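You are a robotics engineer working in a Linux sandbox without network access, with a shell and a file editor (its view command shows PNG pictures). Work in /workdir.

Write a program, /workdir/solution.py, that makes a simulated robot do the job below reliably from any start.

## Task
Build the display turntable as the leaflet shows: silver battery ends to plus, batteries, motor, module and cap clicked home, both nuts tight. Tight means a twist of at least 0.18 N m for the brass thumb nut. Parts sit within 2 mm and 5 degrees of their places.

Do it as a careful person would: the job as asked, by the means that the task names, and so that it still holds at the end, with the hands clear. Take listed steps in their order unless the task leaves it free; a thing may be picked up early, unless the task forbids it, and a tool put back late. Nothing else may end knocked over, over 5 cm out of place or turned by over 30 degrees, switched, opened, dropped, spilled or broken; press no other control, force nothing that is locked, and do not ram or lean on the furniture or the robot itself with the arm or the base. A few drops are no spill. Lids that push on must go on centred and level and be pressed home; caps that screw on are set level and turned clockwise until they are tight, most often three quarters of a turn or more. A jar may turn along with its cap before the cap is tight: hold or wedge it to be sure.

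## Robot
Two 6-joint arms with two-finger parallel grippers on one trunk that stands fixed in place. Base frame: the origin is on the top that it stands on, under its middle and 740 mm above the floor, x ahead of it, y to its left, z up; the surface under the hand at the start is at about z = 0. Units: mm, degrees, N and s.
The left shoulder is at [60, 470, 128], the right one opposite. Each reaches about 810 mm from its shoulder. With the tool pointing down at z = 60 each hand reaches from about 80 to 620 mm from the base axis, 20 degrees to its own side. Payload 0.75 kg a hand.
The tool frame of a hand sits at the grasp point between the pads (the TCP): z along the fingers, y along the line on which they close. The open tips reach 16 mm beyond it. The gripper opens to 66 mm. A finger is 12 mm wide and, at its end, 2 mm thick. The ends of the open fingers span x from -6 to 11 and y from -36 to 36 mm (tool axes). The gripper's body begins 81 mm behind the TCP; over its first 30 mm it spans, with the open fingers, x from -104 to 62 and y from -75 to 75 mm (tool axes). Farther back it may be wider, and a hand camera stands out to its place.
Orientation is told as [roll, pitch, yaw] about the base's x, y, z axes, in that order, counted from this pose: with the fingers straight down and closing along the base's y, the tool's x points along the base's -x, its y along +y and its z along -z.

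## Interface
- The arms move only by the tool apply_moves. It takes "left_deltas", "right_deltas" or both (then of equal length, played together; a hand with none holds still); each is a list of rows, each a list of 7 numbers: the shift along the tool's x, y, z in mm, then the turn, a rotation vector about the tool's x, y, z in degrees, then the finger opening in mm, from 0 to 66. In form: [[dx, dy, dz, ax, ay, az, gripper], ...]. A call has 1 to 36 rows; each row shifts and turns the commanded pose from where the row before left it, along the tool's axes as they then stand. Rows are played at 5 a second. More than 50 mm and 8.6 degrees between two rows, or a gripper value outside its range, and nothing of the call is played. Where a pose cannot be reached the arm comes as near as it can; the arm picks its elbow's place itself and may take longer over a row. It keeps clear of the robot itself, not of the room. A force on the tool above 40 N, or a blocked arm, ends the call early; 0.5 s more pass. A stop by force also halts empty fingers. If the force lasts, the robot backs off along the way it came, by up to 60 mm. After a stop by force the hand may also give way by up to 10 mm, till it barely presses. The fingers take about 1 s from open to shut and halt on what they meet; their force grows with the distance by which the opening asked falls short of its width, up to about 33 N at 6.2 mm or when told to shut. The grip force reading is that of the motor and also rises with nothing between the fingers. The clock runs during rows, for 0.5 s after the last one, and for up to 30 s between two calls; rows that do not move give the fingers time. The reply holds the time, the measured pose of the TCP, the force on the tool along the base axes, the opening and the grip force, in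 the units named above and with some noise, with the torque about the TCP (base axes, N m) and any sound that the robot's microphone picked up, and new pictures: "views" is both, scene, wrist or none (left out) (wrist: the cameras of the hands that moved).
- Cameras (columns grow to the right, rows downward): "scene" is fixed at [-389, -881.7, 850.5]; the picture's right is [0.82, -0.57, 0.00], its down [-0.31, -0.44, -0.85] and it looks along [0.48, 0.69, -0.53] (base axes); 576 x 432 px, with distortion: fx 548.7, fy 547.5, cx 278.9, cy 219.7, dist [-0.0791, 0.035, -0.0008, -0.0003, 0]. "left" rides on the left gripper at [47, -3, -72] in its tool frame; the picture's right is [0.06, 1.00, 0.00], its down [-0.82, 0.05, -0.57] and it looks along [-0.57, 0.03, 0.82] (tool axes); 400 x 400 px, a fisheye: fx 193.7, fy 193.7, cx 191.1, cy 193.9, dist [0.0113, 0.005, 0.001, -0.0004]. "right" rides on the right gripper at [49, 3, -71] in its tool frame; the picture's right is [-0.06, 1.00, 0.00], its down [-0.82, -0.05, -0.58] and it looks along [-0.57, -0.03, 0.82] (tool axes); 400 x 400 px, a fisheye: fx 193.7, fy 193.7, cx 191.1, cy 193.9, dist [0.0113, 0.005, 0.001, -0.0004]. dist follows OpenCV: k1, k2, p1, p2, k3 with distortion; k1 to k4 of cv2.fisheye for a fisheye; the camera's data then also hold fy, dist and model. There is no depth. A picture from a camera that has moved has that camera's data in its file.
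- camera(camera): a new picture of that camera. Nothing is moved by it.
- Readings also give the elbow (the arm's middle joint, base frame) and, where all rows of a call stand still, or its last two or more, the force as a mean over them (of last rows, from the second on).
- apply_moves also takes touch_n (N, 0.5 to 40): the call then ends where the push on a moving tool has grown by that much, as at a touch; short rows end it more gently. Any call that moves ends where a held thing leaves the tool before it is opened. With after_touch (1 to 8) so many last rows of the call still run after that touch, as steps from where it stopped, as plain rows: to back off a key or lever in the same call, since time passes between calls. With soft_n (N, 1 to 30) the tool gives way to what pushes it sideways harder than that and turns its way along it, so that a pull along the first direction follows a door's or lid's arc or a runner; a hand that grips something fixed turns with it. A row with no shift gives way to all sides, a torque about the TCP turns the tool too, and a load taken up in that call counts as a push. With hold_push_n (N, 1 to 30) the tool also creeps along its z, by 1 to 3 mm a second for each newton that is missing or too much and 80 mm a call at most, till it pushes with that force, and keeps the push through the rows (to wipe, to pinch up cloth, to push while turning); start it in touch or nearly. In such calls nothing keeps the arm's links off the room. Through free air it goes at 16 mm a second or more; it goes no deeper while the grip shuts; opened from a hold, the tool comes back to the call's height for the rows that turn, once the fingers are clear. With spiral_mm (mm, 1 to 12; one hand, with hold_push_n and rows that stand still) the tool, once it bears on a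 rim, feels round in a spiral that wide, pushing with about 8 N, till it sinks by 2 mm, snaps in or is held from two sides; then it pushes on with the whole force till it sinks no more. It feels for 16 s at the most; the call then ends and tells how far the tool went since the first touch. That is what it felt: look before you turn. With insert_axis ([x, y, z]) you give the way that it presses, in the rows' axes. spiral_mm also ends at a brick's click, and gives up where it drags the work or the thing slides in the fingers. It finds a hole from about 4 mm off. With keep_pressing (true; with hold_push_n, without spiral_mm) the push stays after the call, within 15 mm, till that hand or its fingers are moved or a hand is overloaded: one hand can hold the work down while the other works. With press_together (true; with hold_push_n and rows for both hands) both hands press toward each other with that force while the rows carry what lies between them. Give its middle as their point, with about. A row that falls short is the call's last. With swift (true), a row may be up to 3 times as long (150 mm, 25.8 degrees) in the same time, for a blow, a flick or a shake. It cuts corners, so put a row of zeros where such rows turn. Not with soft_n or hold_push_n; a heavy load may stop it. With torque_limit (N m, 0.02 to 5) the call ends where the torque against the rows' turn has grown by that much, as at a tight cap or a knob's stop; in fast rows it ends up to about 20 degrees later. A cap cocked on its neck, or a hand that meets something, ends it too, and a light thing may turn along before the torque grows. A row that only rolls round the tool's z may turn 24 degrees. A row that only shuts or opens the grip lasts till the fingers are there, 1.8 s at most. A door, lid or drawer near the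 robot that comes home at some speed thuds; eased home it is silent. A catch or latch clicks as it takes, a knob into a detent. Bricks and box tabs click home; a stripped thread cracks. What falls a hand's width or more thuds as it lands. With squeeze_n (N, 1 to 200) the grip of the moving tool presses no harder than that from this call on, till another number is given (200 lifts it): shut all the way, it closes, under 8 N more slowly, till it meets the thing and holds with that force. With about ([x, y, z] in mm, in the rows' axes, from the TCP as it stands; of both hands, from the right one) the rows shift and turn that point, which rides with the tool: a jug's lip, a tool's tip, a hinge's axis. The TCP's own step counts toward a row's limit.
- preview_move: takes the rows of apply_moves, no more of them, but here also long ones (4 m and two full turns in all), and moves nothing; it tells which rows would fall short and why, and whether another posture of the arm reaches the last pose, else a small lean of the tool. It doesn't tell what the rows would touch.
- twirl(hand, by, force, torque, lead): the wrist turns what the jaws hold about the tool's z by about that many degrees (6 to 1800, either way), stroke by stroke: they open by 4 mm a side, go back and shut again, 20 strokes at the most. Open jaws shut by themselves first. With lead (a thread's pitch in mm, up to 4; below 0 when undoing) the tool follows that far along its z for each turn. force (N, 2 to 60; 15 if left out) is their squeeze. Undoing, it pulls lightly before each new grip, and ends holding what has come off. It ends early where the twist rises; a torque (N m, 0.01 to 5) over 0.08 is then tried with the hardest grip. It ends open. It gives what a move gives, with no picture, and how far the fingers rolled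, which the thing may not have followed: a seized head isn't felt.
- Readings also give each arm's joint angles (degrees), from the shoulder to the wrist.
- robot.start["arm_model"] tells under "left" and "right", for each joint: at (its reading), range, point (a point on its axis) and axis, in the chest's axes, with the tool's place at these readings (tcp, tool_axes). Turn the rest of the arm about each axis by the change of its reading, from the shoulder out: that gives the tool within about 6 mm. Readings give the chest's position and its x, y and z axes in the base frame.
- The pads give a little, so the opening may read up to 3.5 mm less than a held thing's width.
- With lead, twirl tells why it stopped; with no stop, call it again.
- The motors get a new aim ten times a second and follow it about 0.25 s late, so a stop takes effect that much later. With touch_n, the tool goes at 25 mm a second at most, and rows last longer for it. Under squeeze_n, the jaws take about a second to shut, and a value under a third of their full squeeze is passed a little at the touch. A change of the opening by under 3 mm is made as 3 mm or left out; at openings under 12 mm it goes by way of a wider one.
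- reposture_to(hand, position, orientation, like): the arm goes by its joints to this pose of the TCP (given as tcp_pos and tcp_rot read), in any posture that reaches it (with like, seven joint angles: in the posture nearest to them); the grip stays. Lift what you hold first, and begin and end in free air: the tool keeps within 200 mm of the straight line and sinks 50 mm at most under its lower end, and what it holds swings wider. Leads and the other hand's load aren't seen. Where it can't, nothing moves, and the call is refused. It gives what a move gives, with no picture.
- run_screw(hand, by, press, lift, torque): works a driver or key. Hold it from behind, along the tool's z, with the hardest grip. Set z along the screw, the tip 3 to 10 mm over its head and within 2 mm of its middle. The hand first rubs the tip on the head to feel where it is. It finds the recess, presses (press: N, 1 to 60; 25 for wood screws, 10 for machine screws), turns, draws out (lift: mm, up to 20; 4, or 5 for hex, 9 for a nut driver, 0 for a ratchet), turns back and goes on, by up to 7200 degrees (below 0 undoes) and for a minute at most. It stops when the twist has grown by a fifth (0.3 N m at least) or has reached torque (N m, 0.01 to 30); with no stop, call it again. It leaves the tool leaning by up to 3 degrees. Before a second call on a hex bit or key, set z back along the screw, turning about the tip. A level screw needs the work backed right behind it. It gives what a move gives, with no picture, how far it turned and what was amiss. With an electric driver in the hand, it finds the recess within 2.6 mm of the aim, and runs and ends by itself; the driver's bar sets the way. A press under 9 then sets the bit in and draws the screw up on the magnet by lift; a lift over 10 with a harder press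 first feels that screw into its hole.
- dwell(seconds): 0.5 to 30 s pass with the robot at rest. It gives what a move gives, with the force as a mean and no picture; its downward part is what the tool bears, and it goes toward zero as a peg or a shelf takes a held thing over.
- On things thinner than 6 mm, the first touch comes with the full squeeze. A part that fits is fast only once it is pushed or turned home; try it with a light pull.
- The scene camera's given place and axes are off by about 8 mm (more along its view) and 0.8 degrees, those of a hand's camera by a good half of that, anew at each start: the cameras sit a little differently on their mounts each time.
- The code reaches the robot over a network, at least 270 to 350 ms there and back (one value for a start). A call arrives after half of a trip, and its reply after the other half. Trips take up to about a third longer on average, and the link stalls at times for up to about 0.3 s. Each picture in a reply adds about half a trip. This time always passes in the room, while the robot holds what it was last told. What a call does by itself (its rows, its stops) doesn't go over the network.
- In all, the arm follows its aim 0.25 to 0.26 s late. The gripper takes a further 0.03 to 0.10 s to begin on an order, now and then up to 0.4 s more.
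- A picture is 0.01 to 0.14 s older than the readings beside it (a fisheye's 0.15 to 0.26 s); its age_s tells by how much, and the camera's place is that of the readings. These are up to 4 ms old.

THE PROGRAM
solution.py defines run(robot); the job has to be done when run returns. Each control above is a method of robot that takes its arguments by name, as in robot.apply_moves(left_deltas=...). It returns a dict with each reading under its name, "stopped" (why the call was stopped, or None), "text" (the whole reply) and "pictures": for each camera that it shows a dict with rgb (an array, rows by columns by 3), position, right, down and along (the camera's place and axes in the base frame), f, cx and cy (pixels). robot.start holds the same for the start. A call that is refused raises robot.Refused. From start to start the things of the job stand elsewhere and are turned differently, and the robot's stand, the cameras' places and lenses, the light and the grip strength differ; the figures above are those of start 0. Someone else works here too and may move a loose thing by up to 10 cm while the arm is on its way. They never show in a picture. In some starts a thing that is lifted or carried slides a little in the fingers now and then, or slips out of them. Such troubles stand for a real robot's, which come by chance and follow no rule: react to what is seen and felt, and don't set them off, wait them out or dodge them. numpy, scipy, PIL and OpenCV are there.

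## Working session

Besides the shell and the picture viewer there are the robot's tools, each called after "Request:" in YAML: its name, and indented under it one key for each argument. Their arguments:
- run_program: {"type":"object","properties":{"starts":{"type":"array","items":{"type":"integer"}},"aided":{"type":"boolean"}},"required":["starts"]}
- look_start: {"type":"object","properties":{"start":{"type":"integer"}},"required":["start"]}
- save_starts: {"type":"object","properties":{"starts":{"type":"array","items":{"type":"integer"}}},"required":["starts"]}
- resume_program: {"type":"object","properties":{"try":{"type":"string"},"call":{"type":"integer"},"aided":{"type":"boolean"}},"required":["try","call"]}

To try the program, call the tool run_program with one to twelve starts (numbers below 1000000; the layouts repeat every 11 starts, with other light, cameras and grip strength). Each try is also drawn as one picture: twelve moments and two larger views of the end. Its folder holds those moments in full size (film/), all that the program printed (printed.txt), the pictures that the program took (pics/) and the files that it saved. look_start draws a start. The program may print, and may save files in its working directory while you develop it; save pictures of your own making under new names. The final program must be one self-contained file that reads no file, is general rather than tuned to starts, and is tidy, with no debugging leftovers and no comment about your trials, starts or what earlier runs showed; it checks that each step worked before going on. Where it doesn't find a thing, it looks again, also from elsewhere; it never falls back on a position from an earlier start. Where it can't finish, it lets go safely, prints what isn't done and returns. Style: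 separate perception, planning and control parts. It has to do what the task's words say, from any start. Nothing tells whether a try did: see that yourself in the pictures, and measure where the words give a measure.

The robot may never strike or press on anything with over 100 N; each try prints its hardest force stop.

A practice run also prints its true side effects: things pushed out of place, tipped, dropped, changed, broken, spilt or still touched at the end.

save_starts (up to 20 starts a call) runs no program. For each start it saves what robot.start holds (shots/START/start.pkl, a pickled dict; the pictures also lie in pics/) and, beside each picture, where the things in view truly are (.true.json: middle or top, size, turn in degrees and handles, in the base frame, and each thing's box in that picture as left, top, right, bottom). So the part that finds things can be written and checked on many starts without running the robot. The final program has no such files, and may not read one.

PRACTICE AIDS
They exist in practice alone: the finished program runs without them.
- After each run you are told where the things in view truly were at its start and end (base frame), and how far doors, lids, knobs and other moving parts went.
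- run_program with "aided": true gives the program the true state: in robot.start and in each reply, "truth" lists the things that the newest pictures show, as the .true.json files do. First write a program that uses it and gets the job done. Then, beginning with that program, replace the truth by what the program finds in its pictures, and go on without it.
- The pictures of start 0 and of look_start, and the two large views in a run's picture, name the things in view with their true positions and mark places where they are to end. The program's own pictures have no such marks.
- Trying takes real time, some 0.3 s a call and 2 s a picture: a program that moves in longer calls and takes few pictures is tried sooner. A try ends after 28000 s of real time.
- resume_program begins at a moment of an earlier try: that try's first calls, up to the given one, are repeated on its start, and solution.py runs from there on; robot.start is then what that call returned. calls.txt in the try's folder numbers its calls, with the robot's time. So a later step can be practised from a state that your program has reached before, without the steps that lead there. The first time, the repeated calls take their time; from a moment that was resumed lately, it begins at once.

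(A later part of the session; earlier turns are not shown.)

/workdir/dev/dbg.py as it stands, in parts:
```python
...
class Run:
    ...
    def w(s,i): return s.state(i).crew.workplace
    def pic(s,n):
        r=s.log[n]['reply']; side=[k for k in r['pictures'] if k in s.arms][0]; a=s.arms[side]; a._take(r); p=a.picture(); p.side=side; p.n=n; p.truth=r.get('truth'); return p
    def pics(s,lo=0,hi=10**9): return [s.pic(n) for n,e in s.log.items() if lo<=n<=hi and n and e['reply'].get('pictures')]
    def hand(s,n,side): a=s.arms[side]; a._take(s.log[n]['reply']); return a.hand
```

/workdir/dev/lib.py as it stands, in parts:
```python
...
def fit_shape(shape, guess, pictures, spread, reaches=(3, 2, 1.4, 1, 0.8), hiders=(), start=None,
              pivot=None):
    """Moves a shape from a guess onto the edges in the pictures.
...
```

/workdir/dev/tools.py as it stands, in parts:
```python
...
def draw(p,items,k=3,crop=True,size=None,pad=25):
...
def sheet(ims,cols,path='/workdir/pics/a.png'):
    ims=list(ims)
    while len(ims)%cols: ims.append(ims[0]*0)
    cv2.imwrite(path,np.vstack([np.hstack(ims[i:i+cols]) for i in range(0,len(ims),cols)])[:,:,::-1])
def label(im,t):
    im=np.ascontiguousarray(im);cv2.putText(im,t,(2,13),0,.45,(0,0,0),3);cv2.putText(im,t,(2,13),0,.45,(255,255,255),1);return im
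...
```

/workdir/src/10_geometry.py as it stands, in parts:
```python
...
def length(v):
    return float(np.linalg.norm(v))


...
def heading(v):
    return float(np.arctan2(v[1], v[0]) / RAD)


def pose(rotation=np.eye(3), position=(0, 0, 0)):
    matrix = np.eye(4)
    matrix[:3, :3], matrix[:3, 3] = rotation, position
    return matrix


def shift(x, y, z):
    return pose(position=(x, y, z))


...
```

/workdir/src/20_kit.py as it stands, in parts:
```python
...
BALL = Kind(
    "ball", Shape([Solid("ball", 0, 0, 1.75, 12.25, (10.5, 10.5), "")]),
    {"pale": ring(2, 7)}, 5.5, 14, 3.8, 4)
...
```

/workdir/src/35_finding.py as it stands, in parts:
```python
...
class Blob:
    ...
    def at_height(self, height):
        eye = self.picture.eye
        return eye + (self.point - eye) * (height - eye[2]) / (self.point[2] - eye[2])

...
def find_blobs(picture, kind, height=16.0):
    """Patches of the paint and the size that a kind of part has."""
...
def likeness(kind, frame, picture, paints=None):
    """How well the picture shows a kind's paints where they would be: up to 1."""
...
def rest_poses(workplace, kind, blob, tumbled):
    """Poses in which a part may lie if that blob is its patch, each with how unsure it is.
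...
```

```bash
cd /workdir; awk '/^STEP 2 /{on=1} on' runs/036_start26/out.txt | cut -c1-220 | head -40; echo; awk '/^STEP 2 /{on=1} on' runs/036_start29/out.txt | cut -c1-220 | head -22
```

```text
STEP 2 module call 121 sim 335.80 wall 242.29 cpu 34.76
  inspect left [('module', [217.0, 468.0, 6.8], 31, np.float64(0.63)), ('ball', [273.4, 457.9, 9.8], 0, np.float64(0.54))]
PLAN module left 6.68 (6.0, 32) None
  track [ 0.31  0.57 -0.07  0.47 -0.51 -0.21] 0.63 0.63 143
     glide [-0.43  0.32 12.99] [ 0.21 -0.11 -0.19] [1.1 0.  2.8] 0 
     glide [-0.5   0.67 10.23] [ 0.19 -0.12 -0.32] [1.  0.1 3.6] 0 
     glide [-0.02  0.67  8.06] [ 0.17 -0.14  0.05] [0.9 1.7 3.3] 0 
     glide [0.07 0.01 5.88] [ 0.16 -0.15  0.12] [0.9 1.6 3. ] 0 
     glide [0.11 0.06 3.13] [ 0.13 -0.16 -0.11] [0.4 1.  2.1] 0 
     glide [-0.15  0.32  0.68] [ 0.11 -0.16 -0.34] [2.1 0.  3.3] 0 
     glide [-0.17  0.4  -0.5 ] [ 0.1  -0.16 -0.46] [ 1.4 -0.4  2.6] 0 
  track [-0.69 -1.5   0.01  0.1   0.05  8.68] 0.13 0.13 123
  miss [-0.41 -0.44 -0.33] [1.42 0.07 3.09]
  closed 15.80 [-1.74  7.7   3.28]
TROUBLE the fingers missed the module
  inspect left [('ball', [271.8, 457.9, 11.1], 0, np.float64(0.6))]
TROUBLE the module is not where it was seen
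  tight travel 80.92 [238.06 604.09 177.82] [126.07 593.54 167.95] 351.56 17.80 16.37
  tight travel 68.42 [126.73 594.74 172.44] [340.  440.1 220. ] 138.12 15.05 23.80
SURVEY 13 [('platter', [469.0, -321.0, 8.0], np.float64(0.79)), ('red gear', [334.0, -293.0, 10.0], np.float64(0.7)), ('blue gear', [242.0, -222.0, 10.0], np.float64(0.72)), ('top plate', [380.0, 343.0, 10.0], np.float64
SURVEY 14 [('platter', [468.0, -322.0, 9.0], np.float64(0.78)), ('red gear', [335.0, -295.0, 8.0], np.float64(0.72)), ('blue gear', [241.0, -221.0, 10.0], np.float64(0.72)), ('top plate', [381.0, 343.0, 10.0], np.float64
TROUBLE no module is to be seen
  tight travel 92.81 [286.34 587.97 157.55] [131.67 578.08 158.64] 128.96 20.38 13.48
  tight travel 94.89 [132.83 579.35 162.4 ] [340.  440.1 220. ] 138.16 20.88 30.25
SURVEY 16 [('platter', [469.0, -322.0, 8.0], np.float64(0.8)), ('red gear', [334.0, -294.0, 10.0], np.float64(0.7)), ('blue gear', [242.0, -223.0, 10.0], np.float64(0.75)), ('top plate', [380.0, 343.0, 9.0], np.float64(0
  inspect left [('ball', [276.1, 451.6, 0.2], 0, np.float64(0.51))]
TROUBLE the module is not where it was seen
  tight travel 15.32 [324.29 573.22 165.12] [145.67 562.47 166.28] 147.55 3.37 14.28
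  tight travel 56.99 [146.52 565.38 170.11] [340.  440.1 220. ] 138.12 12.43 12.60
SURVEY 16 [('platter', [468.0, -323.0, 8.0], np.float64(0.77)), ('red gear', [335.0, -294.0, 9.0], np.float64(0.74)), ('blue gear', [241.0, -221.0, 10.0], np.float64(0.71)), ('top plate', [380.0, 343.0, 10.0], np.float64
  tight travel 79.76 [237.24 604.87 176.52] [126.07 593.54 167.95] 355.65 17.55 15.21
  tight travel 66.33 [126.46 594.08 172.16] [340.  440.1 220. ] 138.12 14.59 23.85
SURVEY 13 [('platter', [468.0, -321.0, 8.0], np.float64(0.79)), ('red gear', [334.0, -293.0, 10.0], np.float64(0.71)), ('blue gear', [243.0, -224.0, 10.0], np.float64(0.72)), ('top plate', [380.0, 343.0, 10.0], np.float6
TROUBLE no module is to be seen
SURVEY 14 [('platter', [468.0, -322.0, 8.0], np.float64(0.78)), ('red gear', [335.0, -295.0, 8.0], np.float64(0.72)), ('blue gear', [242.0, -221.0, 10.0], np.float64(0.71)), ('top plate', [380.0, 343.0, 10.0], np.float64
  tight travel 92.81 [286.72 589.08 158.06] [131.67 578.08 158.64] 128.48 19.26 12.26
  tight travel 97.61 [132.54 579.06 162.14] [340.  440.1 220. ] 138.16 21.47 31.00
SURVEY 16 [('platter', [468.0, -322.0, 8.0], np.float64(0.8)), ('red gear', [334.0, -296.0, 9.0], np.float64(0.71)), ('blue gear', [242.0, -225.0, 10.0], np.float64(0.75)), ('top plate', [380.0, 343.0, 10.0], np.float64(
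  inspect left [('ball', [276.6, 451.8, -0.3], 0, np.float64(0.66))]
TROUBLE the module is not where it was seen

STEP 2 module call 118 sim 328.90 wall 218.85 cpu 26.00
  inspect left [('module', [356.4, 246.1, 8.7], 0, np.float64(0.71))]
PLAN module left 0.31 (0.0, 18) None
  track [-2.32 -1.36 -0.04  0.04  0.35  0.92] 0.65 0.65 113
     glide [ 0.48  0.87 12.34] [ 0.06 -0.13 -0.09] [0.9 0.5 1.7] 0 
     glide [-0.02  0.99 11.04] [ 0.06 -0.13 -0.08] [ 1.1 -0.4  2.3] 0 
     glide [0.14 0.74 7.96] [ 0.21  0.04 -0.08] [0.2 1.7 2.1] 0 
     glide [-0.14 -0.56  6.25] [ 0.1  -0.03 -0.07] [0.5 0.2 2.7] 0 
     glide [-0.01 -0.84  4.05] [ 0.08 -0.13 -0.06] [ 0.5 -1.3  3.1] 0 
     glide [ 0.19 -0.95  2.05] [-0.02 -0.11 -0.06] [ 0.  -1.   3.1] 0 
     glide [-0.28 -0.32 -0.15] [-0.04 -0.21 -0.05] [ 0.6 -1.3  1.2] 0 
  track [ 1.4  -0.39  0.02 -0.01  0.06 -4.2 ] 0.07 0.02741297 110
  miss [ 0.23  0.35 -0.34] [ 0.49 -1.51  2.78]
  closed 0.00 [ 0.2  -0.84  2.5 ]
TROUBLE the fingers missed the module
  inspect left [('module', [349.3, 303.5, 8.9], 0, np.float64(0.73)), ('ball', [246.9, 283.9, 10.3], 0, np.float64(0.62))]
TROUBLE the module is not where it was seen
  inspect left [('module', [348.9, 303.5, 8.2], 0, np.float64(0.74)), ('ball', [247.7, 285.4, 10.6], 0, np.float64(0.59))]
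PLAN module left 0.40 (0.0, 18) None
  track [ 0.05 -0.37  0.02 -0.06  0.27 -0.39] 0.68 0.68 113
     glide [-0.74 -0.85 14.01] [-0.09 -0.25  0.13] [ 1.3 -0.3  2.8] 0 
     glide [-1.15 -0.41 10.62] [-0.05 -0.16  0.14] [ 1.2 -1.7  2.2] 0 
```

```bash
cd /workdir; grep -B14 "fingers missed the ba" runs/036_start22/out.txt runs/036_start31/out.txt -h | cut -c1-200; awk '/^STEP 15 /{on=1} on' runs/036_start22/out.txt | grep -v glide | cut -c1-200 | head -40
```

```text
STEP 0 battery call 45 sim 174.80 wall 156.16 cpu 29.01
  inspect left [('battery', [203.7, 522.5, -0.7], 0, np.float64(0.6)), ('nut', [236.0, 411.0, 9.5], 0, np.float64(0.7))]
PLAN battery left 20.64 (28.0, 49.5) (array([115., 225.,   0.]), 0.0)
  track [-0.11 -0.76  0.05  0.    0.01 -2.16] 0.57 0.57 106
     glide [ 0.15  1.09 12.52] [ 0.38 -0.15  0.17] [0.2 1.7 2.4] 0 
     glide [-0.25  0.59 10.43] [ 0.42 -0.06  0.32] [0.4 0.8 3.7] 0 
     glide [0.66 0.66 8.16] [ 0.34 -0.02  0.53] [0.2 1.3 2.8] 0 
     glide [-0.06  0.38  5.86] [ 0.42 -0.06  0.33] [0.7 1.4 3.7] 0 
     glide [-0.67  0.37  3.78] [ 0.42 -0.07  0.23] [1.  0.1 4. ] 0 
     glide [-0.07  0.06  0.91] [ 0.38 -0.15  0.18] [-0.2  3.7 11.7] 0 
     glide [ 0.27 -0.17  1.13] [ 0.21 -0.26  0.27] [-1.3  1.  14.7] 0.70 
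  track [ 0.21  0.31 -0.05 -0.    0.03  2.5 ] 0.70 0.70 106
  miss [-0.81  0.33  0.76] [-2.24  1.   14.91]
  closed 12.80 [2.19 1.42 4.78]
TROUBLE the fingers missed the battery
--
     glide [-0.29  1.14  2.63] [-0.07  0.11  0.05] [-1.   2.   2.4] 0 
     glide [0.01 0.5  0.24] [-0.17  0.07  0.11] [-0.4  0.8  2.6] 0 
  track [-0.39  2.68 -0.08 -0.   -0.   -0.  ] 0.55 0.4428974 32
  miss [ 1.93  0.75 -0.13] [-0.23  0.47  2.65]
     glide [-0.23  0.61 14.14] [-0.11 -0.02 -0.03] [ 1.  -0.4  2.4] 0 
     glide [ 0.05 -0.41 10.53] [-0.12  0.   -0.07] [ 0.6 -1.6  3.4] 0 
     glide [-0.23  0.38  7.74] [ 0.01 -0.01 -0.09] [0.4 1.2 2.7] 0 
     glide [ 0.02 -0.59  6.67] [-0.17 -0.1  -0.02] [ 0.5 -1.5  2.3] 0 
     glide [-0.09 -0.38  3.25] [-0.1  -0.02 -0.05] [1.2 0.2 2.4] 0 
     glide [-0.6   0.19  0.76] [-0.11 -0.   -0.09] [ 0.5 -1.2  3. ] 0 
     glide [-0.32  0.74 -0.16] [-0.01  0.06 -0.19] [-0.9 -0.3  4.1] 0 
  track [-0.06 -0.16  0.02  0.   -0.   -0.  ] 0.56 0.41215768 32
  miss [-1.13 -0.32 -0.25] [-0.16 -0.57  2.89]
  closed 0.00 [-1.66  2.17  1.35]
TROUBLE the fingers missed the ball
STEP 15 cap call 1674 sim 2850.00 wall 1745.00 cpu 101.28
  inspect right [('cap', [464.1, -141.6, 11.1], 91, np.float64(0.53))]
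  hole 3.1380208 [32.09 33.64 38.77]
PLAN cap right 18.04 (97.0, 22) (array([201.24, -38.63,  20.5 ]), 90.0)
  track [ 0.79 -0.14  0.04 -0.23  0.02  0.  ] 0.45 0.18186936 82
TROUBLE the cap has moved
  inspect right [('cap', [463.9, -141.4, 11.0], 93, np.float64(0.54))]
  hole 2.4160156 [34.24 36.11 41.65]
PLAN cap right 19.99 (97.0, 22) (array([201.24, -38.63,  20.5 ]), 90.0)
  track [ 1.1  -0.03 -0.03 -0.27 -0.27 -0.  ] 0.49 0.19707508 82
TROUBLE the cap has moved
  inspect right [('cap', [463.8, -141.9, 11.3], 93, np.float64(0.51))]
  hole 2.6516926 [27.69 29.84 34.76]
PLAN cap right 22.01 (97.0, 22) (array([201.24, -38.63,  20.5 ]), 90.0)
  track [ 1.18  0.62  0.1  -0.03 -0.26  0.  ] 0.53 0.21347027 82
TROUBLE the cap has moved
  inspect right [('cap', [464.0, -141.8, 11.6], 92, np.float64(0.52))]
  hole 4.6796875 [31.6 35.1 39.2]
PLAN cap right 21.77 (111.0, 22) (array([188.96,  -8.54,  20.5 ]), 90.0)
  track [ 1.54  0.65 -0.21 -0.02  0.93 -0.  ] 0.71 0.2827131 82
  track [ 0.61  1.08 -0.02  0.16 -0.15  0.  ] 0.48 0.19263043 81
  miss [-0.15 -0.19 -0.33] [0.3  0.45 4.51]
  closed 20.60 [1.51 1.59 3.5 ]
  inhand [  3.8    1.09   1.11   2.74 -10.51   0.  ] 0.48 0.67
  inhand [  3.66   1.11   1.1    2.72 -10.45  -0.01] 0.49 0.69
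  SLID [  3.66   1.11   1.1    2.72 -10.45  -0.01]
    pic 1710 held [-8.78 -0.18 11.63] tilt 81.33 w 20.60 [([193.0, -13.0, 74.0], 84)] 
  inhand [-0.33 -0.06 -0.02  0.1  -0.34  0.  ] 0.59 0.60
    pic 1711 held [-8.78 -0.18 11.63] tilt 89.82 w 20.60 [([190.0, -14.0, 49.0], 93)] 
  inspect right [('cap', [190.2, -21.7, 21.5], 91, np.float64(0.54))]
  hole 84.21354 [83.94 86.81 91.52]
PLAN cap right 9.44 (62.0, 22) (array([195.83, -45.  ,  14.93]), 28.0)
  track [ 0.75 -0.18 -0.05  0.21 -0.21  0.  ] 0.57 0.25465357 82
TROUBLE the cap has moved
  inspect right [('cap', [190.3, -21.4, 21.2], 91, np.float64(0.52))]
  hole 77.8125 [76.35 77.74 83.42]
PLAN cap right 10.63 (68.0, 22) (array([183.83, -15.  ,  14.93]), 28.0)
  track [ 3.65 -1.74 -0.11 -0.04 -0.23  0.  ] 0.47 0.47 82
TROUBLE the cap has moved
Traceback (most recent call last):
```

```bash
cd /workdir/dev; cat > t93.py <<'EOF'
from dbg import *
ims=[]
for run,word,lo,hi in (('036_start26','module',121,141),('036_start29','module',118,136),('036_start22','battery',45,64)):
    R=Run(run,lo,hi); ps=R.pics(lo+1,hi)
    row=[]
    for p in ps:
        T=[t for t in p.truth if word in t['name'] and t['centre'][1]>200]
        print(run[-2:],p.n,[(t['centre'],t['tilt'],t['yaw']) for t in T],p.hand[:3,3].round())
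        row.append(label(cv2.resize(p.rgb[60:340,60:340],(260,260)),f'{run[-2:]} {p.n}'))
    ims+=(row+[row[0]*0]*7)[:7]
sheet(ims,7)
EOF
python3 t93.py; grep -n "fingers missed the ball" -B60 ../runs/036_start31/out.txt | grep "STEP\|inspect\|track\|PLAN" | cut -c1-200
```

```text
574-STEP 11 ball call 780 sim 1605.40 wall 1064.51 cpu 69.07
575-  inspect left [('ball', [223.5, 98.1, 10.6], 0, np.float64(0.43))]
576-PLAN ball left 2.23 (7.0, 14) None
577-  track [-2.2  -0.88 -0.02  0.   -0.    0.  ] 0.53 0.53 32
585-  track [-2.21  1.96 -0.09 -0.   -0.    0.  ] 0.54 0.5258456 32
593-  track [-0.39  2.68 -0.08 -0.   -0.   -0.  ] 0.55 0.4428974 32
602-  track [-0.06 -0.16  0.02  0.   -0.   -0.  ] 0.56 0.41215768 32Traceback (most recent call last):
  File "/workdir/dev/t93.py", line 10, in <module>
    ims+=(row+[row[0]*0]*7)[:7]
               ~~~^^^
IndexError: list index out of range
```

View /workdir/pics/a.png

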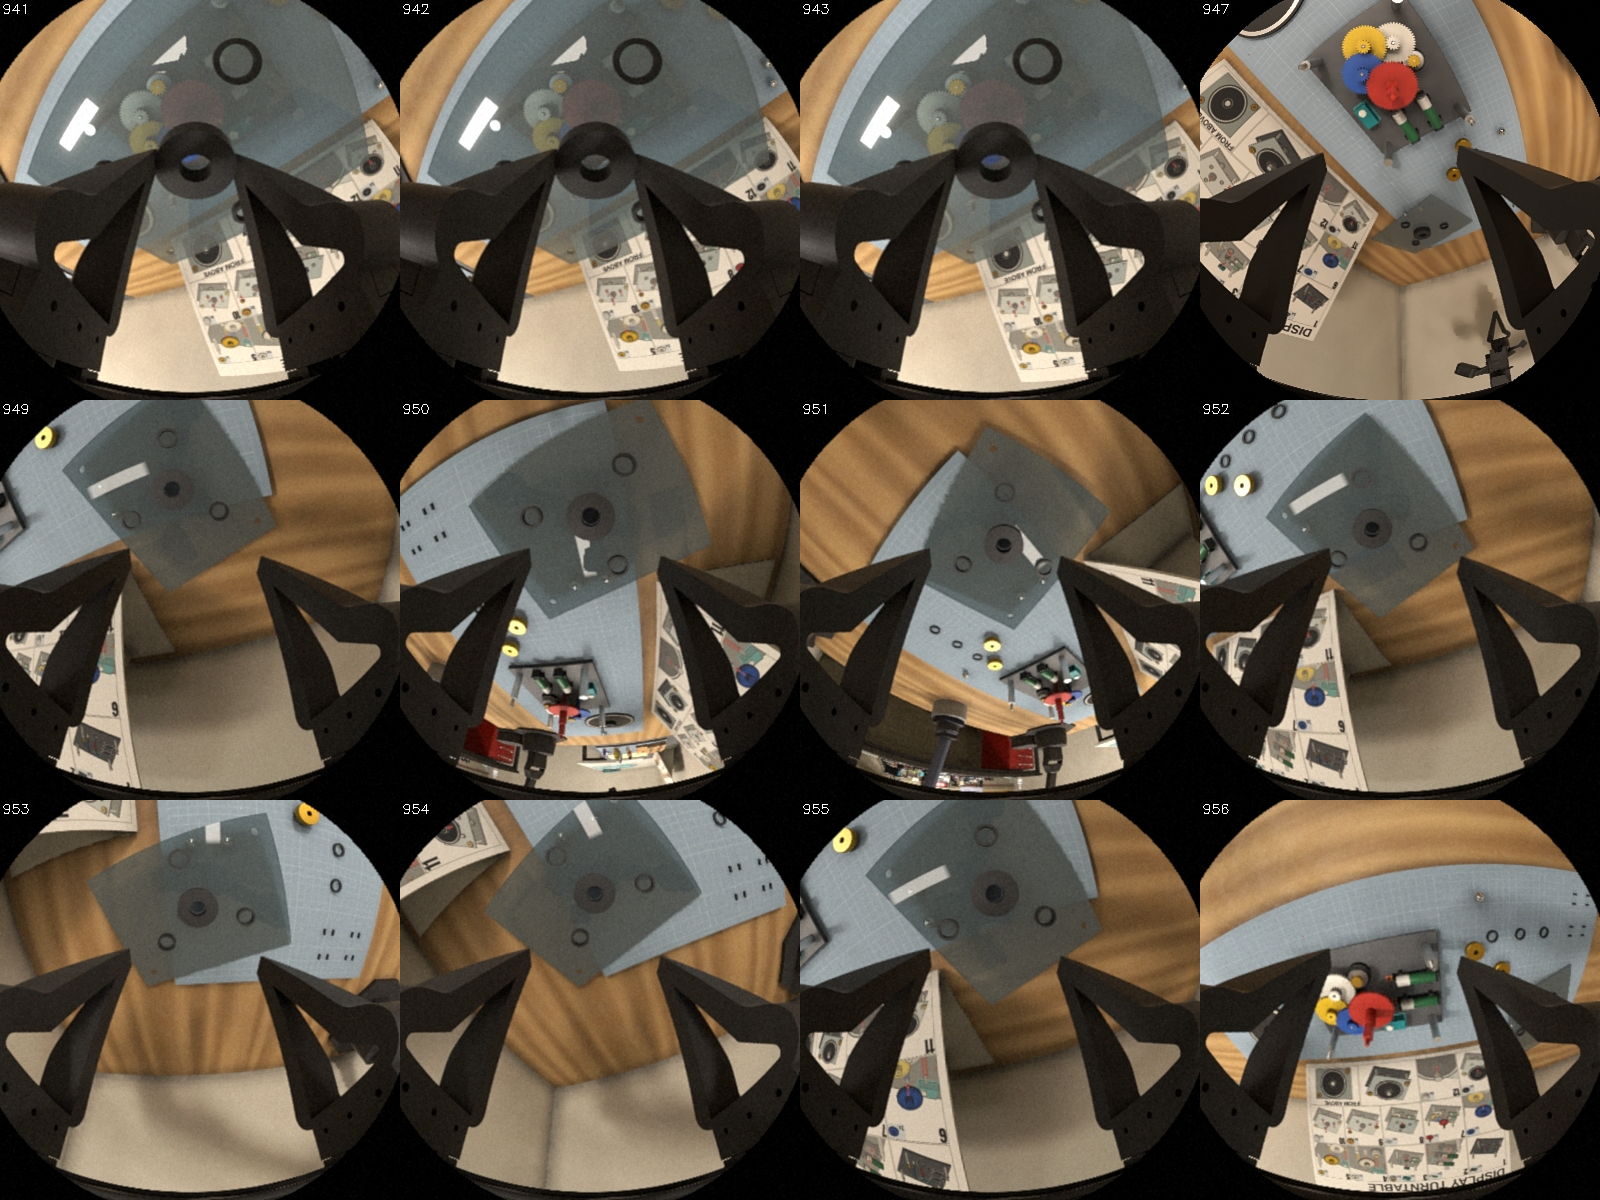

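```bash
cd /workdir/dev; cat > t93.py <<'EOF'
from dbg import *
ims=[]
for run,word,lo,hi,k in (('036_start26','module',121,400,0),('036_start29','module',118,136,0),('036_start22','battery',45,400,0),('036_start31','ball',780,820,0)):
    R=Run(run,lo,hi); ps=R.pics(lo+1,hi)[k:k+7]
    row=[]
    for p in ps:
        T=[t for t in p.truth if word in t['name'] and length(np.subtract(t['centre'],p.hand[:3,3])[:2])<100]
        print(run[-2:],p.n,[(t['centre'],t['tilt'],t['yaw']) for t in T],p.hand[:3,3].round())
        row.append(label(cv2.resize(p.rgb[80:320,80:320],(260,260)),f'{run[-2:]} {p.n}'))
    ims+=(row+[row[0]*0]*7)[:7]
sheet(ims,7)
EOF
python3 t93.py
```

```text
26 146 [([212.0, 467.0, 16.0], 29, 79.0)] [220. 468.  98.]
26 148 [([212.0, 467.0, 16.0], 29, 79.0)] [228. 463.  83.]
26 164 [([212.0, 467.0, 16.0], 29, 79.0)] [221. 479.  71.]
26 174 [([214.0, 475.0, 17.0], 83, 84.0)] [219. 479.  25.]
26 176 [([211.0, 476.0, 17.0], 120, -93.0)] [218. 485.  24.]
26 193 [([210.0, 499.0, 8.0], 171, -97.0)] [218. 469.  95.]
26 195 [([210.0, 499.0, 8.0], 171, -97.0)] [230. 477.  82.]
29 119 [([361.0, 249.0, 19.0], 0, -105.0)] [358. 244. 102.]
29 120 [([361.0, 249.0, 19.0], 0, -105.0)] [355. 236.  88.]
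29 121 [([357.0, 268.0, 19.0], 0, -104.0)] [356. 241.  80.]
29 131 [([353.0, 306.0, 19.0], 0, -112.0)] [355. 247.  29.]
29 133 [([353.0, 306.0, 19.0], 0, -112.0)] [355. 247.  28.]
29 136 [([353.0, 306.0, 19.0], 0, -112.0)] [352. 249.  92.]
22 60 [([209.0, 522.0, 7.0], 0, -12.0)] [208. 514.  96.]
22 62 [([209.0, 522.0, 7.0], 0, -12.0)] [221. 509.  82.]
22 115 [([209.0, 522.0, 7.0], 0, -12.0)] [208. 531.  67.]
22 125 [([209.0, 522.0, 7.0], 0, -12.0)] [206. 528.  21.]
22 127 [([223.0, 542.0, 7.0], 1, 53.0)] [205. 528.  19.]
22 137 [([189.0, 285.0, 17.0], 0, -2.0)] [184. 287.  92.]
22 139 [([189.0, 285.0, 17.0], 0, -2.0)] [185. 274.  83.]
31 781 [([204.0, 87.0, 7.0], 0, -14.0)] [225. 102.  97.]
31 782 [([204.0, 87.0, 7.0], 0, -14.0)] [228.  95.  81.]
31 783 [([204.0, 87.0, 7.0], 0, -14.0)] [226.  97.  74.]
31 793 [([204.0, 87.0, 7.0], 0, -14.0)] [221.  98.  31.]
31 803 [([204.0, 87.0, 7.0], 0, -14.0)] [219. 100.  31.]
31 814 [([204.0, 87.0, 7.0], 0, -14.0)] [218. 103.  31.]
31 816 [([204.0, 87.0, 7.0], 0, -14.0)] [217. 103.  29.]
```

View /workdir/pics/a.png

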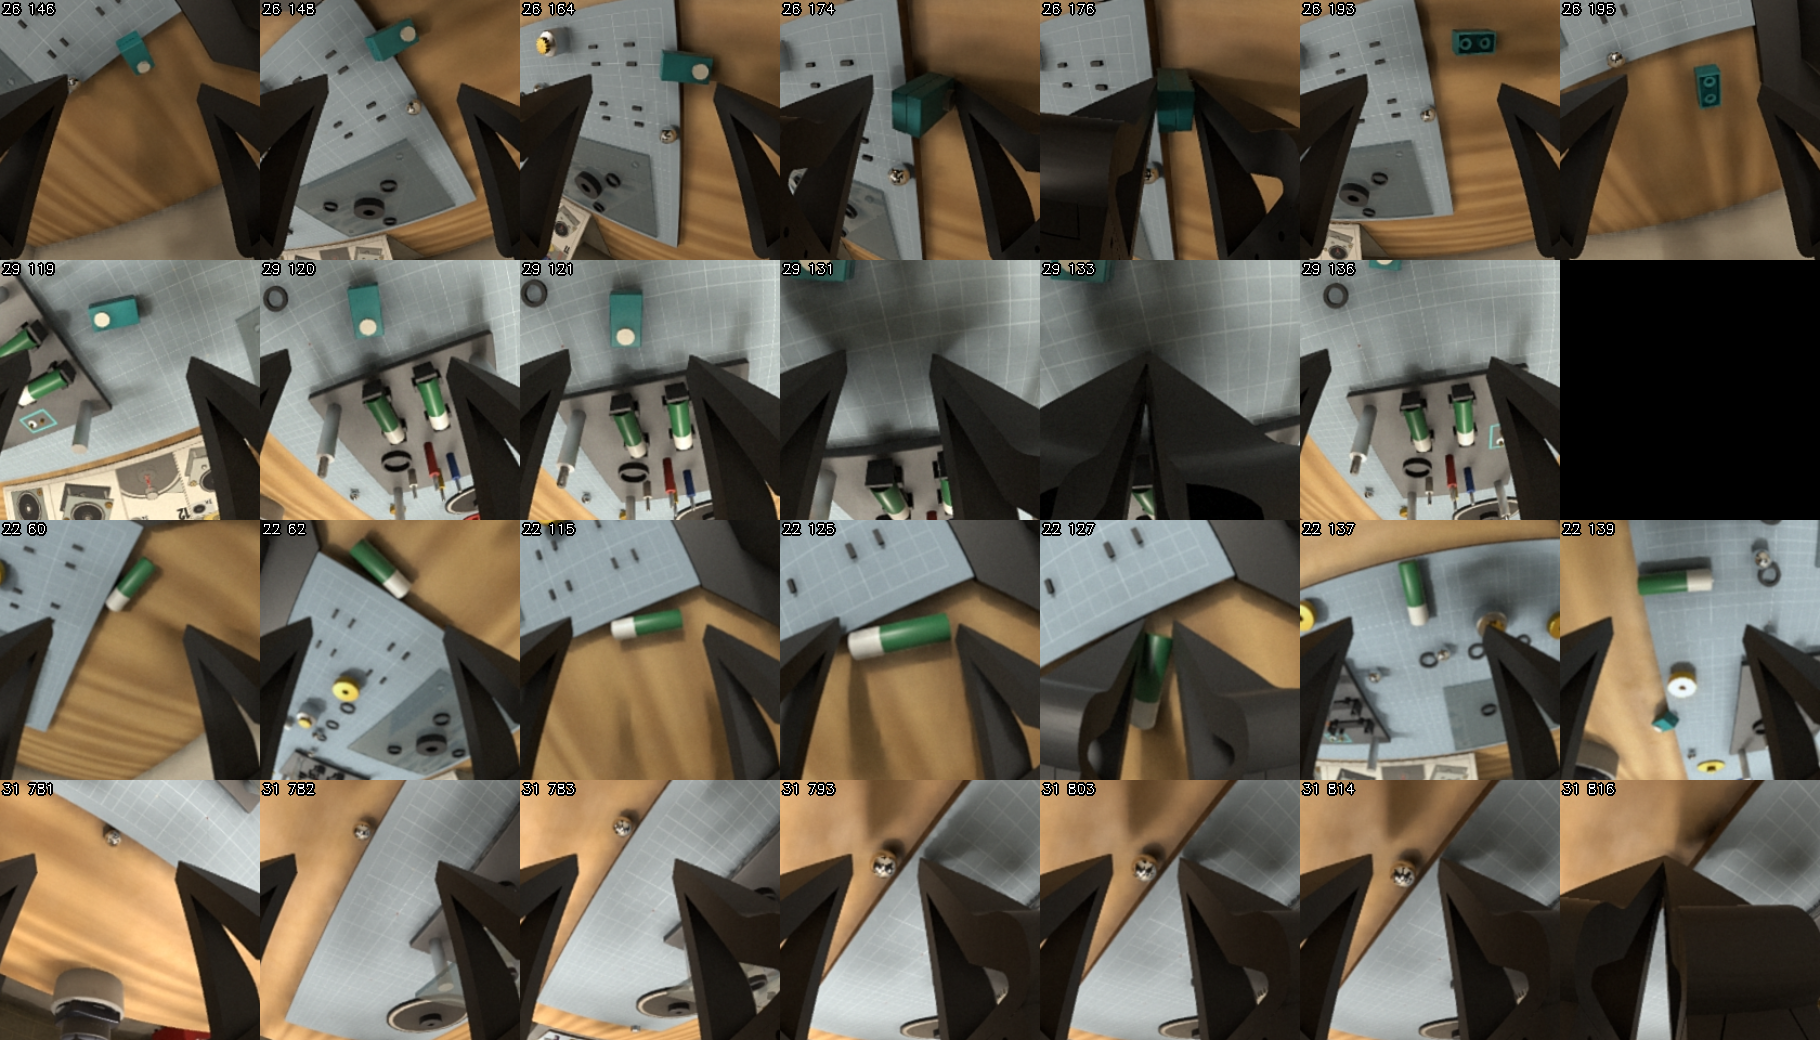

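```bash
cd /workdir/dev; cat > t94.py <<'EOF'
from dbg import *
R=Run('036_start31',780,820); w=R.w(11); ps=[R.pic(781),R.pic(782)]
print([(p.kind.name,p.position,p.score) for p in w.loose], w.mat[:3,3], heading(w.mat[:3,0]))
spot=np.array([220,95,10.])
for p in ps:
    for b in find_blobs(p,BALL):
        if length((b.point-spot)[:2])<40:
            print(p.n,b.point,b.strength,b.at_height(7),b.at_height(17))
            for g,sp in rest_poses(w,BALL,b,False):
                f=fit_shape(BALL.shape,g,ps,sp,np.array([4,3,2,1.4,1,.8])*.6); print('   ',g[:3,3],f.pose[:3,3],f.score,[likeness(BALL,f.pose,q) for q in ps])
ims=[draw(p,[(BALL.shape,shift(223.5,98.1,10.6))],8,size=400,pad=15) for p in ps+[R.pic(783),R.pic(793)]]
sheet(ims,4)
EOF
python3 t94.py; cd ..; grep -h -B1 "  miss" runs/036*/out.txt | grep track | sed 's/.*\] //' | awk '{printf "%s/%.2f/%s\n",$1,$2,$3}' | sort -n | head -24 | tr '\n' ' '
```

```text
[('platter', array([ 441.59, -100.4 ,   10.76]), np.float64(0.8120668932094218)), ('ball', array([347.14, 251.89,  10.26]), np.float64(0.6391122335620036)), ('cap', array([ 464.38, -263.53,    9.22]), np.float64(0.6117777424966104)), ('ball', array([313.89, 246.66,   9.7 ]), np.float64(0.6146242399390124)), ('ball', array([221.64, 102.47,   9.9 ]), np.float64(0.5225494503974915))] [379.14 122.44   0.  ] 1.6393878384613452
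781 [224.82  96.15  16.  ] 0.6317788362503052 [222.47  94.64   7.  ] [225.08  96.32  17.  ]
    [225.08  96.32  10.  ] [223.46  97.83  10.92] 0.27848466714108455 [1.0, 1.0]
    [222.47  94.64   0.  ] [221.65  96.46   0.67] 0.3449787911256225 [1.0, 1.0]
782 [222.15  96.32  16.  ] 0.6006828546524048 [222.81  93.64   7.  ] [222.07  96.61  17.  ]
    [222.07  96.61  10.  ] [223.42  98.19  10.36] 0.34871427224264206 [1.0, 1.0]
    [222.81  93.64   0.  ] [223.66  94.28  -0.7 ] 0.22002357982538817 [1.0, 1.0]
0.01/0.00/32 0.07/0.03/110 0.13/0.13/123 0.34/0.34/103 0.35/0.25/32 0.35/0.32/32 0.37/0.37/99 0.38/0.38/133 0.38/0.38/32 0.39/0.26/32 0.39/0.39/32 0.40/0.39/32 0.40/0.40/32 0.41/0.40/32 0.41/0.41/102 0.41/0.41/115 0.42/0.33/100 0.42/0.42/103 0.42/0.42/32 0.42/0.42/32 0.43/0.43/115 0.43/0.43/134 0.44/0.29/79 0.44/0.42/101 
```

View /workdir/pics/a.png

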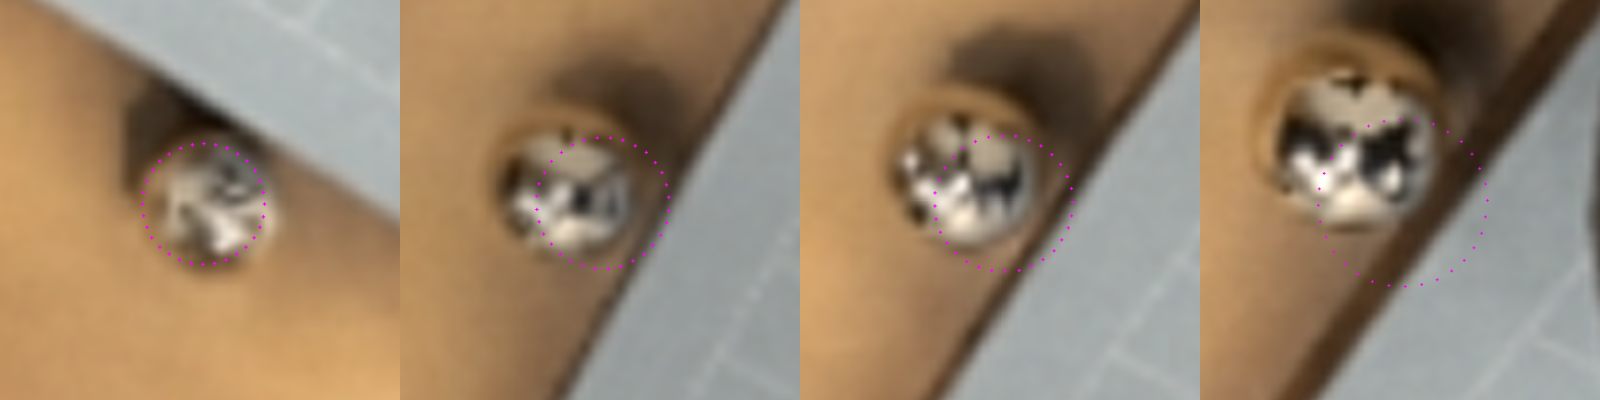

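```bash
cd /workdir; grep -h -B12 "NOT SEATED" runs/036_start23/out.txt | grep -v glide | cut -c1-170; echo; grep -h "seated" runs/036*/out.txt | sed 's/.*\] //' | awk '{print $1}' | sort -n | head -12 | tr '\n' ' '; echo; grep -B6 -A6 "white gear is not" runs/036_start28/out.txt | cut -c1-330; grep -B8 "  SLID" runs/036_start25/out.txt runs/036_start29/out.txt -h | grep "PLAN\|closed\|SLID"; grep -h "PLAN" runs/036*/out.txt | awk '{c=$4; if($3=="gear"||$3=="plate") c=$5; if (c>9) print}' | cut -c1-110
```

```text
  at [ 0.35 -0.47 10.7 ]
  down 7.59 
  chassis [ 0.97 -0.41 -0.92  0.03  0.13 -0.3 ] 0.70 402
  seated [ 1.78  1.35  8.3  -5.79  8.43 -0.  ] 0.67 1.00 179
  chassis [ 0.15 -0.2  -0.5  -0.01  0.05 -0.03] 0.67 367
  seated [ 1.56  1.23  8.76 -6.17 10.04 -0.  ] 0.66 1.00 190
  chassis [ 0.25 -0.    0.03  0.07  0.08  0.14] 0.69 392
  seated [ 1.66  1.43  8.77 -5.31  8.16 -0.  ] 0.68 1.00 178
NOT SEATED?

0.40 0.41 0.45 0.47 0.48 0.49 0.51 0.51 0.52 0.52 0.52 0.53 
STEP 4 white gear call 543 sim 637.90 wall 403.07 cpu 38.22
SURVEY 11 [('platter', [388.0, -259.0, 10.0], np.float64(0.81)), ('red gear', [363.0, -384.0, 9.0], np.float64(0.67)), ('blue gear', [234.0, -305.0, 10.0], np.float64(0.76)), ('blue gear', [227.0, -428.0, 9.0], np.float64(0.63)), ('top plate', [387.0, 242.0, 11.0], np.float64(0.73)), ('nut', [219.0, -114.0, 9.0], np.float64(0.78
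SURVEY 14 [('platter', [388.0, -258.0, 10.0], np.float64(0.8)), ('red gear', [363.0, -385.0, 10.0], np.float64(0.7)), ('blue gear', [235.0, -305.0, 11.0], np.float64(0.77)), ('blue gear', [226.0, -428.0, 9.0], np.float64(0.5)), ('top plate', [388.0, 242.0, 11.0], np.float64(0.76)), ('nut', [218.0, -115.0, 11.0], np.float64(0.73)
TROUBLE no white gear is to be seen
SURVEY 15 [('platter', [388.0, -259.0, 9.0], np.float64(0.81)), ('red gear', [363.0, -385.0, 10.0], np.float64(0.68)), ('blue gear', [233.0, -305.0, 10.0], np.float64(0.76)), ('top plate', [385.0, 243.0, 13.0], np.float64(0.74)), ('white gear', [227.0, -428.0, 10.0], np.float64(0.59)), ('nut', [219.0, -114.0, 11.0], np.float64(0
  inspect right [('blue gear', [227.2, -428.0, 8.6], 0, np.float64(0.71))]
TROUBLE the white gear is not where it was seen
SURVEY 16 [('platter', [388.0, -259.0, 9.0], np.float64(0.81)), ('red gear', [364.0, -385.0, 10.0], np.float64(0.7)), ('blue gear', [236.0, -304.0, 12.0], np.float64(0.75)), ('top plate', [387.0, 243.0, 12.0], np.float64(0.74)), ('white gear', [227.0, -428.0, 10.0], np.float64(0.61)), ('nut', [321.0, 104.0, 9.0], np.float64(0.78
  inspect right [('white gear', [226.8, -428.1, 11.0], 0, np.float64(0.53))]
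PLAN white gear right 0.00 (0.0, 13) None
  track [-0.17 -0.21 -0.15 -0.5  -0.24  0.  ] 0.74 0.74 129
     glide [-0.16  0.22 13.17] [ 0.13 -0.29 -0.17] [ 0.4 -1.5  3.6] 0 
     glide [ 0.63  0.34 11.57] [ 0.13 -0.28 -0.17] [ 0.9 -0.4  3.3] 0 
  closed 12.60 [-1.48  0.35  3.98]
  SLID [ 0.74  0.08 -7.18 -0.01 -0.02  0.  ]
  closed 38.00 [-0.94  0.39  2.85]
  SLID [ 0.08  0.06 -5.15 -0.31  0.28  0.03]
  closed 24.40 [ 0.76 -0.34  2.36]
  SLID [-0.09 -0.04 -2.73  0.01  0.86 -0.01]
PLAN battery left 20.64 (28.0, 49.5) (array([115., 225.,   0.]), 0.0)
PLAN cap right 18.04 (97.0, 22) (array([201.24, -38.63,  20.5 ]), 90.0)
PLAN cap right 19.99 (97.0, 22) (array([201.24, -38.63,  20.5 ]), 90.0)
PLAN cap right 22.01 (97.0, 22) (array([201.24, -38.63,  20.5 ]), 90.0)
PLAN cap right 21.77 (111.0, 22) (array([188.96,  -8.54,  20.5 ]), 90.0)
PLAN cap right 9.44 (62.0, 22) (array([195.83, -45.  ,  14.93]), 28.0)
PLAN cap right 10.63 (68.0, 22) (array([183.83, -15.  ,  14.93]), 28.0)
PLAN battery left 17.68 (21.0, 49.5) (array([151., 150.,   0.]), 0.0)
PLAN nut left 9.37 (28.0, 26) None
PLAN battery left 9.28 (6.0, 14) (array([391., 120.,  10.]), 0.0)
PLAN ball left 11.87 (28.0, 14) None
PLAN module left 14.44 (29.0, 18) (array([163.,  60.,   0.]), 0.0)
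```

```bash
cd /workdir; cat dev/data.py; cat dev/sim.py | head -120; ls dev | tr '\n' ' '
```

```text
from tools import *
import json
WORDS={'battery':BATTERY,'module':MODULE,'motor':MOTOR,'white':WHITE,'yellow':YELLOW,'blue':BLUE,'red d':RED,'top plate':PLATE,'nut':NUT,'ball':BALL,'platter':PLATTER,'cap':CAP}
TRUE={0:(313,110),1:(363,110),7:(363,110),8:(363,110),9:(363,110),2:(363,10),5:(363,10),3:(313,-40),6:(313,-40),10:(313,-40),4:(313,60)}
RUNS=[('009',0)]+[(f'010_start{s}',s) for s in range(12,22)]
def kind_of(t):
    for k,v in WORDS.items():
        if k in t['name']: return v
def dataset(run,start):
    """pictures in the TRUE base frame, and true things"""
    arms,P=calibrated(run); C=shift(*TRUE[start%11],0)
    for s,a in arms.items():
        a.chain.relocate(C@inverse(a.calibration.chassis))
    for p in P: p.locate(arms[p.side].calibration)
    for s,a in arms.items():
        c=a.calibration
        for p in P:
            if p.side==s and p.tag=='calib': c.chassis_views=[0]; c.add_chassis(p,Fit(C,1,np.eye(6),1))
    T=[]
    for p in P:
        for t in p.truth or []:
            k=kind_of(t)
            if k and t['centre'][1]>-540 and not any(u['kind'] is k and length(np.subtract(u['centre'],t['centre']))<6 for u in T): T.append(dict(t,kind=k))
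    return arms,P,T,C
"""kinematic dry run of the Builder: python3 sim.py LAYOUTS [seed] ; seed>0 displaces parts at random"""
import sys,pickle,time,lib
from lib import *
np.set_printoptions(precision=0,suppress=True,linewidth=200)
KINDS={k.name:k for k,_ in LEAFLET}
OUT=[]; V='-v' in sys.argv
def log(*a):
    if a[0]=='PLAN':
        if V or a[3]>4: OUT.append(f"{a[1]}:{a[2][0]}{a[3]:.0f}"+(f"/{a[4][0]:.0f}" if a[4] else '')+(f"w{a[4][1]:.0f}" if a[4] and a[4][1]!=KINDS[a[1]].width else '')+(f"->{a[5][0][:2]}" if a[5] else ''))
    elif a[0] in('TROUBLE','  tight travel','  no view'): OUT.append('\n  !'+' '.join(f'{x:.0f}' if isinstance(x,float) else str(x) for x in a)+'\n  ')
lib.log=log; lib.print=lambda *a:None
class Fake:
    def __init__(s,start): s.start=start
    class Refused(Exception): pass
class Pic:
    def __init__(s,arm): s.hand=arm.hand
B=[None]; WORST=[0,'']; ROWS=[0]
def settle(arm,aim):
    arm.aim=aim; arm.joints=aim-arm.chain.dead_band(aim)[0]; arm.width=max(arm.opening,arm.span if arm.load else getattr(arm,'between',0) if arm.opening==0 else 0)
def _send(s,steps,aim,look=False,**o): ROWS[0]+=len(steps)+4; settle(s,aim)
Arm._send=_send; Arm.picture=lambda s:Pic(s)
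def reposture(s,j): settle(s,np.array(j)); s.knows_aim=True
Arm.reposture=reposture
def body(s,f):
    W=carry(f,[(-6,89,-74),(-6,-89,-74),(-19,0,-70),(43,0,-119)])-s.chain.shoulder*(X+Y)
    return np.linalg.norm(np.maximum(np.c_[np.hypot(W[:,0],W[:,1])-110,W[:,2]-103],0),axis=1).min()<5
Arm.meets_own_body=body
def put(s,frame):
    q=s.solve(frame,s.joints)
    if q is None: raise Stopped('out of reach')
    settle(s,s.chain.holding(q))
def descend(s,goal,point,height,**o): height=max(height,0); put(s,moved(goal,height*Z)); ROWS[0]+=40; return height
Arm.descend=descend; Arm.align=lambda s,goal,point: put(s,goal)
def push(s,goal,point,limit): s.heard='snap'
Arm.push=push
_follow=Arm.follow
def follow(s,way,opening=None,look=False):
    for q in way:
        if body(s,s.calibration.hand(q)): OUT.append(f'\n  !body {s.calibration.hand(q)[:3,3]}\n  '); break
    return _follow(s,way,opening,look)
Arm.follow=follow
lib.track=lambda part,pic: True; lib.find_grasp=lambda k,e,p:e; lib.find_slide=lambda *a:None; lib.refit_chassis=lambda w,*a:Fit(w.chassis,1,None,300)
lib.find_in_seat=lambda w,k,seat,p,play: Fit(w.chassis@seat,1,None,100); lib.find_square=lambda g,p: g@spin(RNG.uniform(0,90)); lib.shows_hole=lambda part,p: part.pose[:3,2]@TRUE[0]>0
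TRUE=[None]
def inspect(s,arm,part):
    s.crew.close_views(arm,part.position+part.kind.height*Z,part.kind.radius>50)
    if 20<tilt_of(part.pose)<40 and getattr(part,'first',None) is None: part.pose=shift(*part.position[:2],s.workplace.floor(part.position))
    if part.has_tumbled: TRUE[0]=part.pose[:3,2]; s._tell_ends(arm,part)
    return part
Scout.inspect=inspect
_pick=Handler.pick
def pick(s,arm,part,grip): arm.between=part.kind.span(grip); _pick(s,arm,part,grip)
Handler.pick=pick
def drive(s):
    s.scout.seat_error(s.arm,NUT,s.seat); s.come_down(6,150); s.arm.roll(300); s.arm.rise(20); s.come_down(.3,30); s.arm.rise(20); return True
NutDriver.drive=drive
def survey(s,stagger=0): raise Trouble('survey')
def go(n,seed):
    global RNG; RNG=np.random.default_rng(seed*100+n)
    C,parts=pickle.load(open('/workdir/dev/layouts.pkl','rb'))[n]
    b=Builder(Fake(pickle.load(open(f'/workdir/shots/{n}/start.pkl','rb')))); w=b.crew.workplace=Workplace(C)
    w.loose=[Part(KINDS[k],f) for k,f in parts]
    for p in w.loose: p.first=1
    if seed:
        for i in RNG.permutation(16)[:8]:
            p=w.loose[i]
            for _ in range(30):
                c=p.position+RNG.uniform(40,100)*circle(360)[RNG.integers(360)]; fl=w.floor(c+p.kind.radius*circle(16)); c[2]=fl[0]
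                f=shift(*c)@spin(RNG.uniform(0,360)); sk=carry(f,p.kind.shape.skin)
                if np.ptp(fl)==0 and all(w.could_lie_at(x) for x in sk[::3]) and w.room(np.vstack([sk,c+7*Z]),p).min()>10 and min(length((c-a.chain.shoulder)[:2]) for a in b.crew.arms)<560: p.pose=f; break
    for a in b.crew.arms: a.reposture(a.solve(rest_pose(a)))
    OUT.clear(); ROWS[0]=0; t=time.time(); fails=[]
    Scout.survey=survey
    for kind,seat in LEAFLET:
        try: b.install(kind,seat)
        except Trouble as e:
            OUT.append(f'\n  FAIL {kind.name} {[p.position for p in w.candidates(kind)]} {e}\n  '); c=w.candidates(kind)
            if c: w.forget(c[0])
            w.built.append(Part(kind,C@seat))
            for a in b.crew.arms: a.load=None
    b.withdraw()
    o=[]; 
    for x in OUT:
        if x not in o: o.append(x)
    print(n,seed,f'{time.time()-t:.0f}s rows {ROWS[0]}',' '.join(o).replace('\n   \n','\n'),flush=True)
if __name__=='__main__':
    for n in eval(sys.argv[1]):
        go(n,int(sys.argv[2]) if len(sys.argv)>2 and sys.argv[2]!='-v' else 0)
Ts.pkl Ts2.pkl __pycache__ a.out aims.py b.out ba.py ba2.py body.npy cal_009.pkl cal_010_start12.pkl cal_010_start13.pkl cal_010_start14.pkl cal_010_start15.pkl cal_010_start16.pkl cal_010_start17.pkl cal_010_start18.pkl cal_010_start19.pkl cal_010_start20.pkl cal_010_start21.pkl cal_012.pkl cam.py chfits.pkl data.py dbg.py e100.py e101.py e102.py e103.py e104.py e105.py e106.py e107.py ed.py ih.py ims0.pkl ims1.pkl inhand_035_start13.pkl inhand_035_start16.pkl inhand_035_start18.pkl inhand_035_start19.pkl inhand_035_start20.pkl inhand_035_start21.pkl jumps.py kin.py layouts.pkl lib.py m_base.py m_body.py m_close.py m_collect.py m_e1.py m_e2.py m_e3.py m_e4.py m_e5.py m_e6.py m_e7.py m_full.py m_noise.py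 m_steer.py m_x.py mk_inhand.py mk_layouts.out mk_layouts.py plot.py rec.py recal.py s.sh s0.txt s1.txt sim.py simall.sh slides.py src_ctx4 t1.py t10.py t11.py t12.py t13.py t14.py t15.py t16.py t17.py t18.py t19.out t19.py t2.py t20.py t21.py t22.py t23.py t24.py t25.py t26.py t27.py t28.py t3.py t30.py t31.py t32.py t33.py t34.py t35.py t36.py t37.py t4.py t40.py t41.py t42.py t43.py t44.py t45.py t46.py t47.py t5.py t50.py t51.py t52.py t53.py t54.py t55.py t56.py t57.py t6.py t60.py t61.py t62.py t63.py t64.py t65.py t7.py t70.py t71.py t72.py t73.py t74.py t75.py t76.py t77.py t8.py t80.py t81.py t82.py t83.py t84.py t85.py t86.py t87.py t88.py t9.py t90.py t91.py t92.py t93.py t94.py tools.py v0.py 
```

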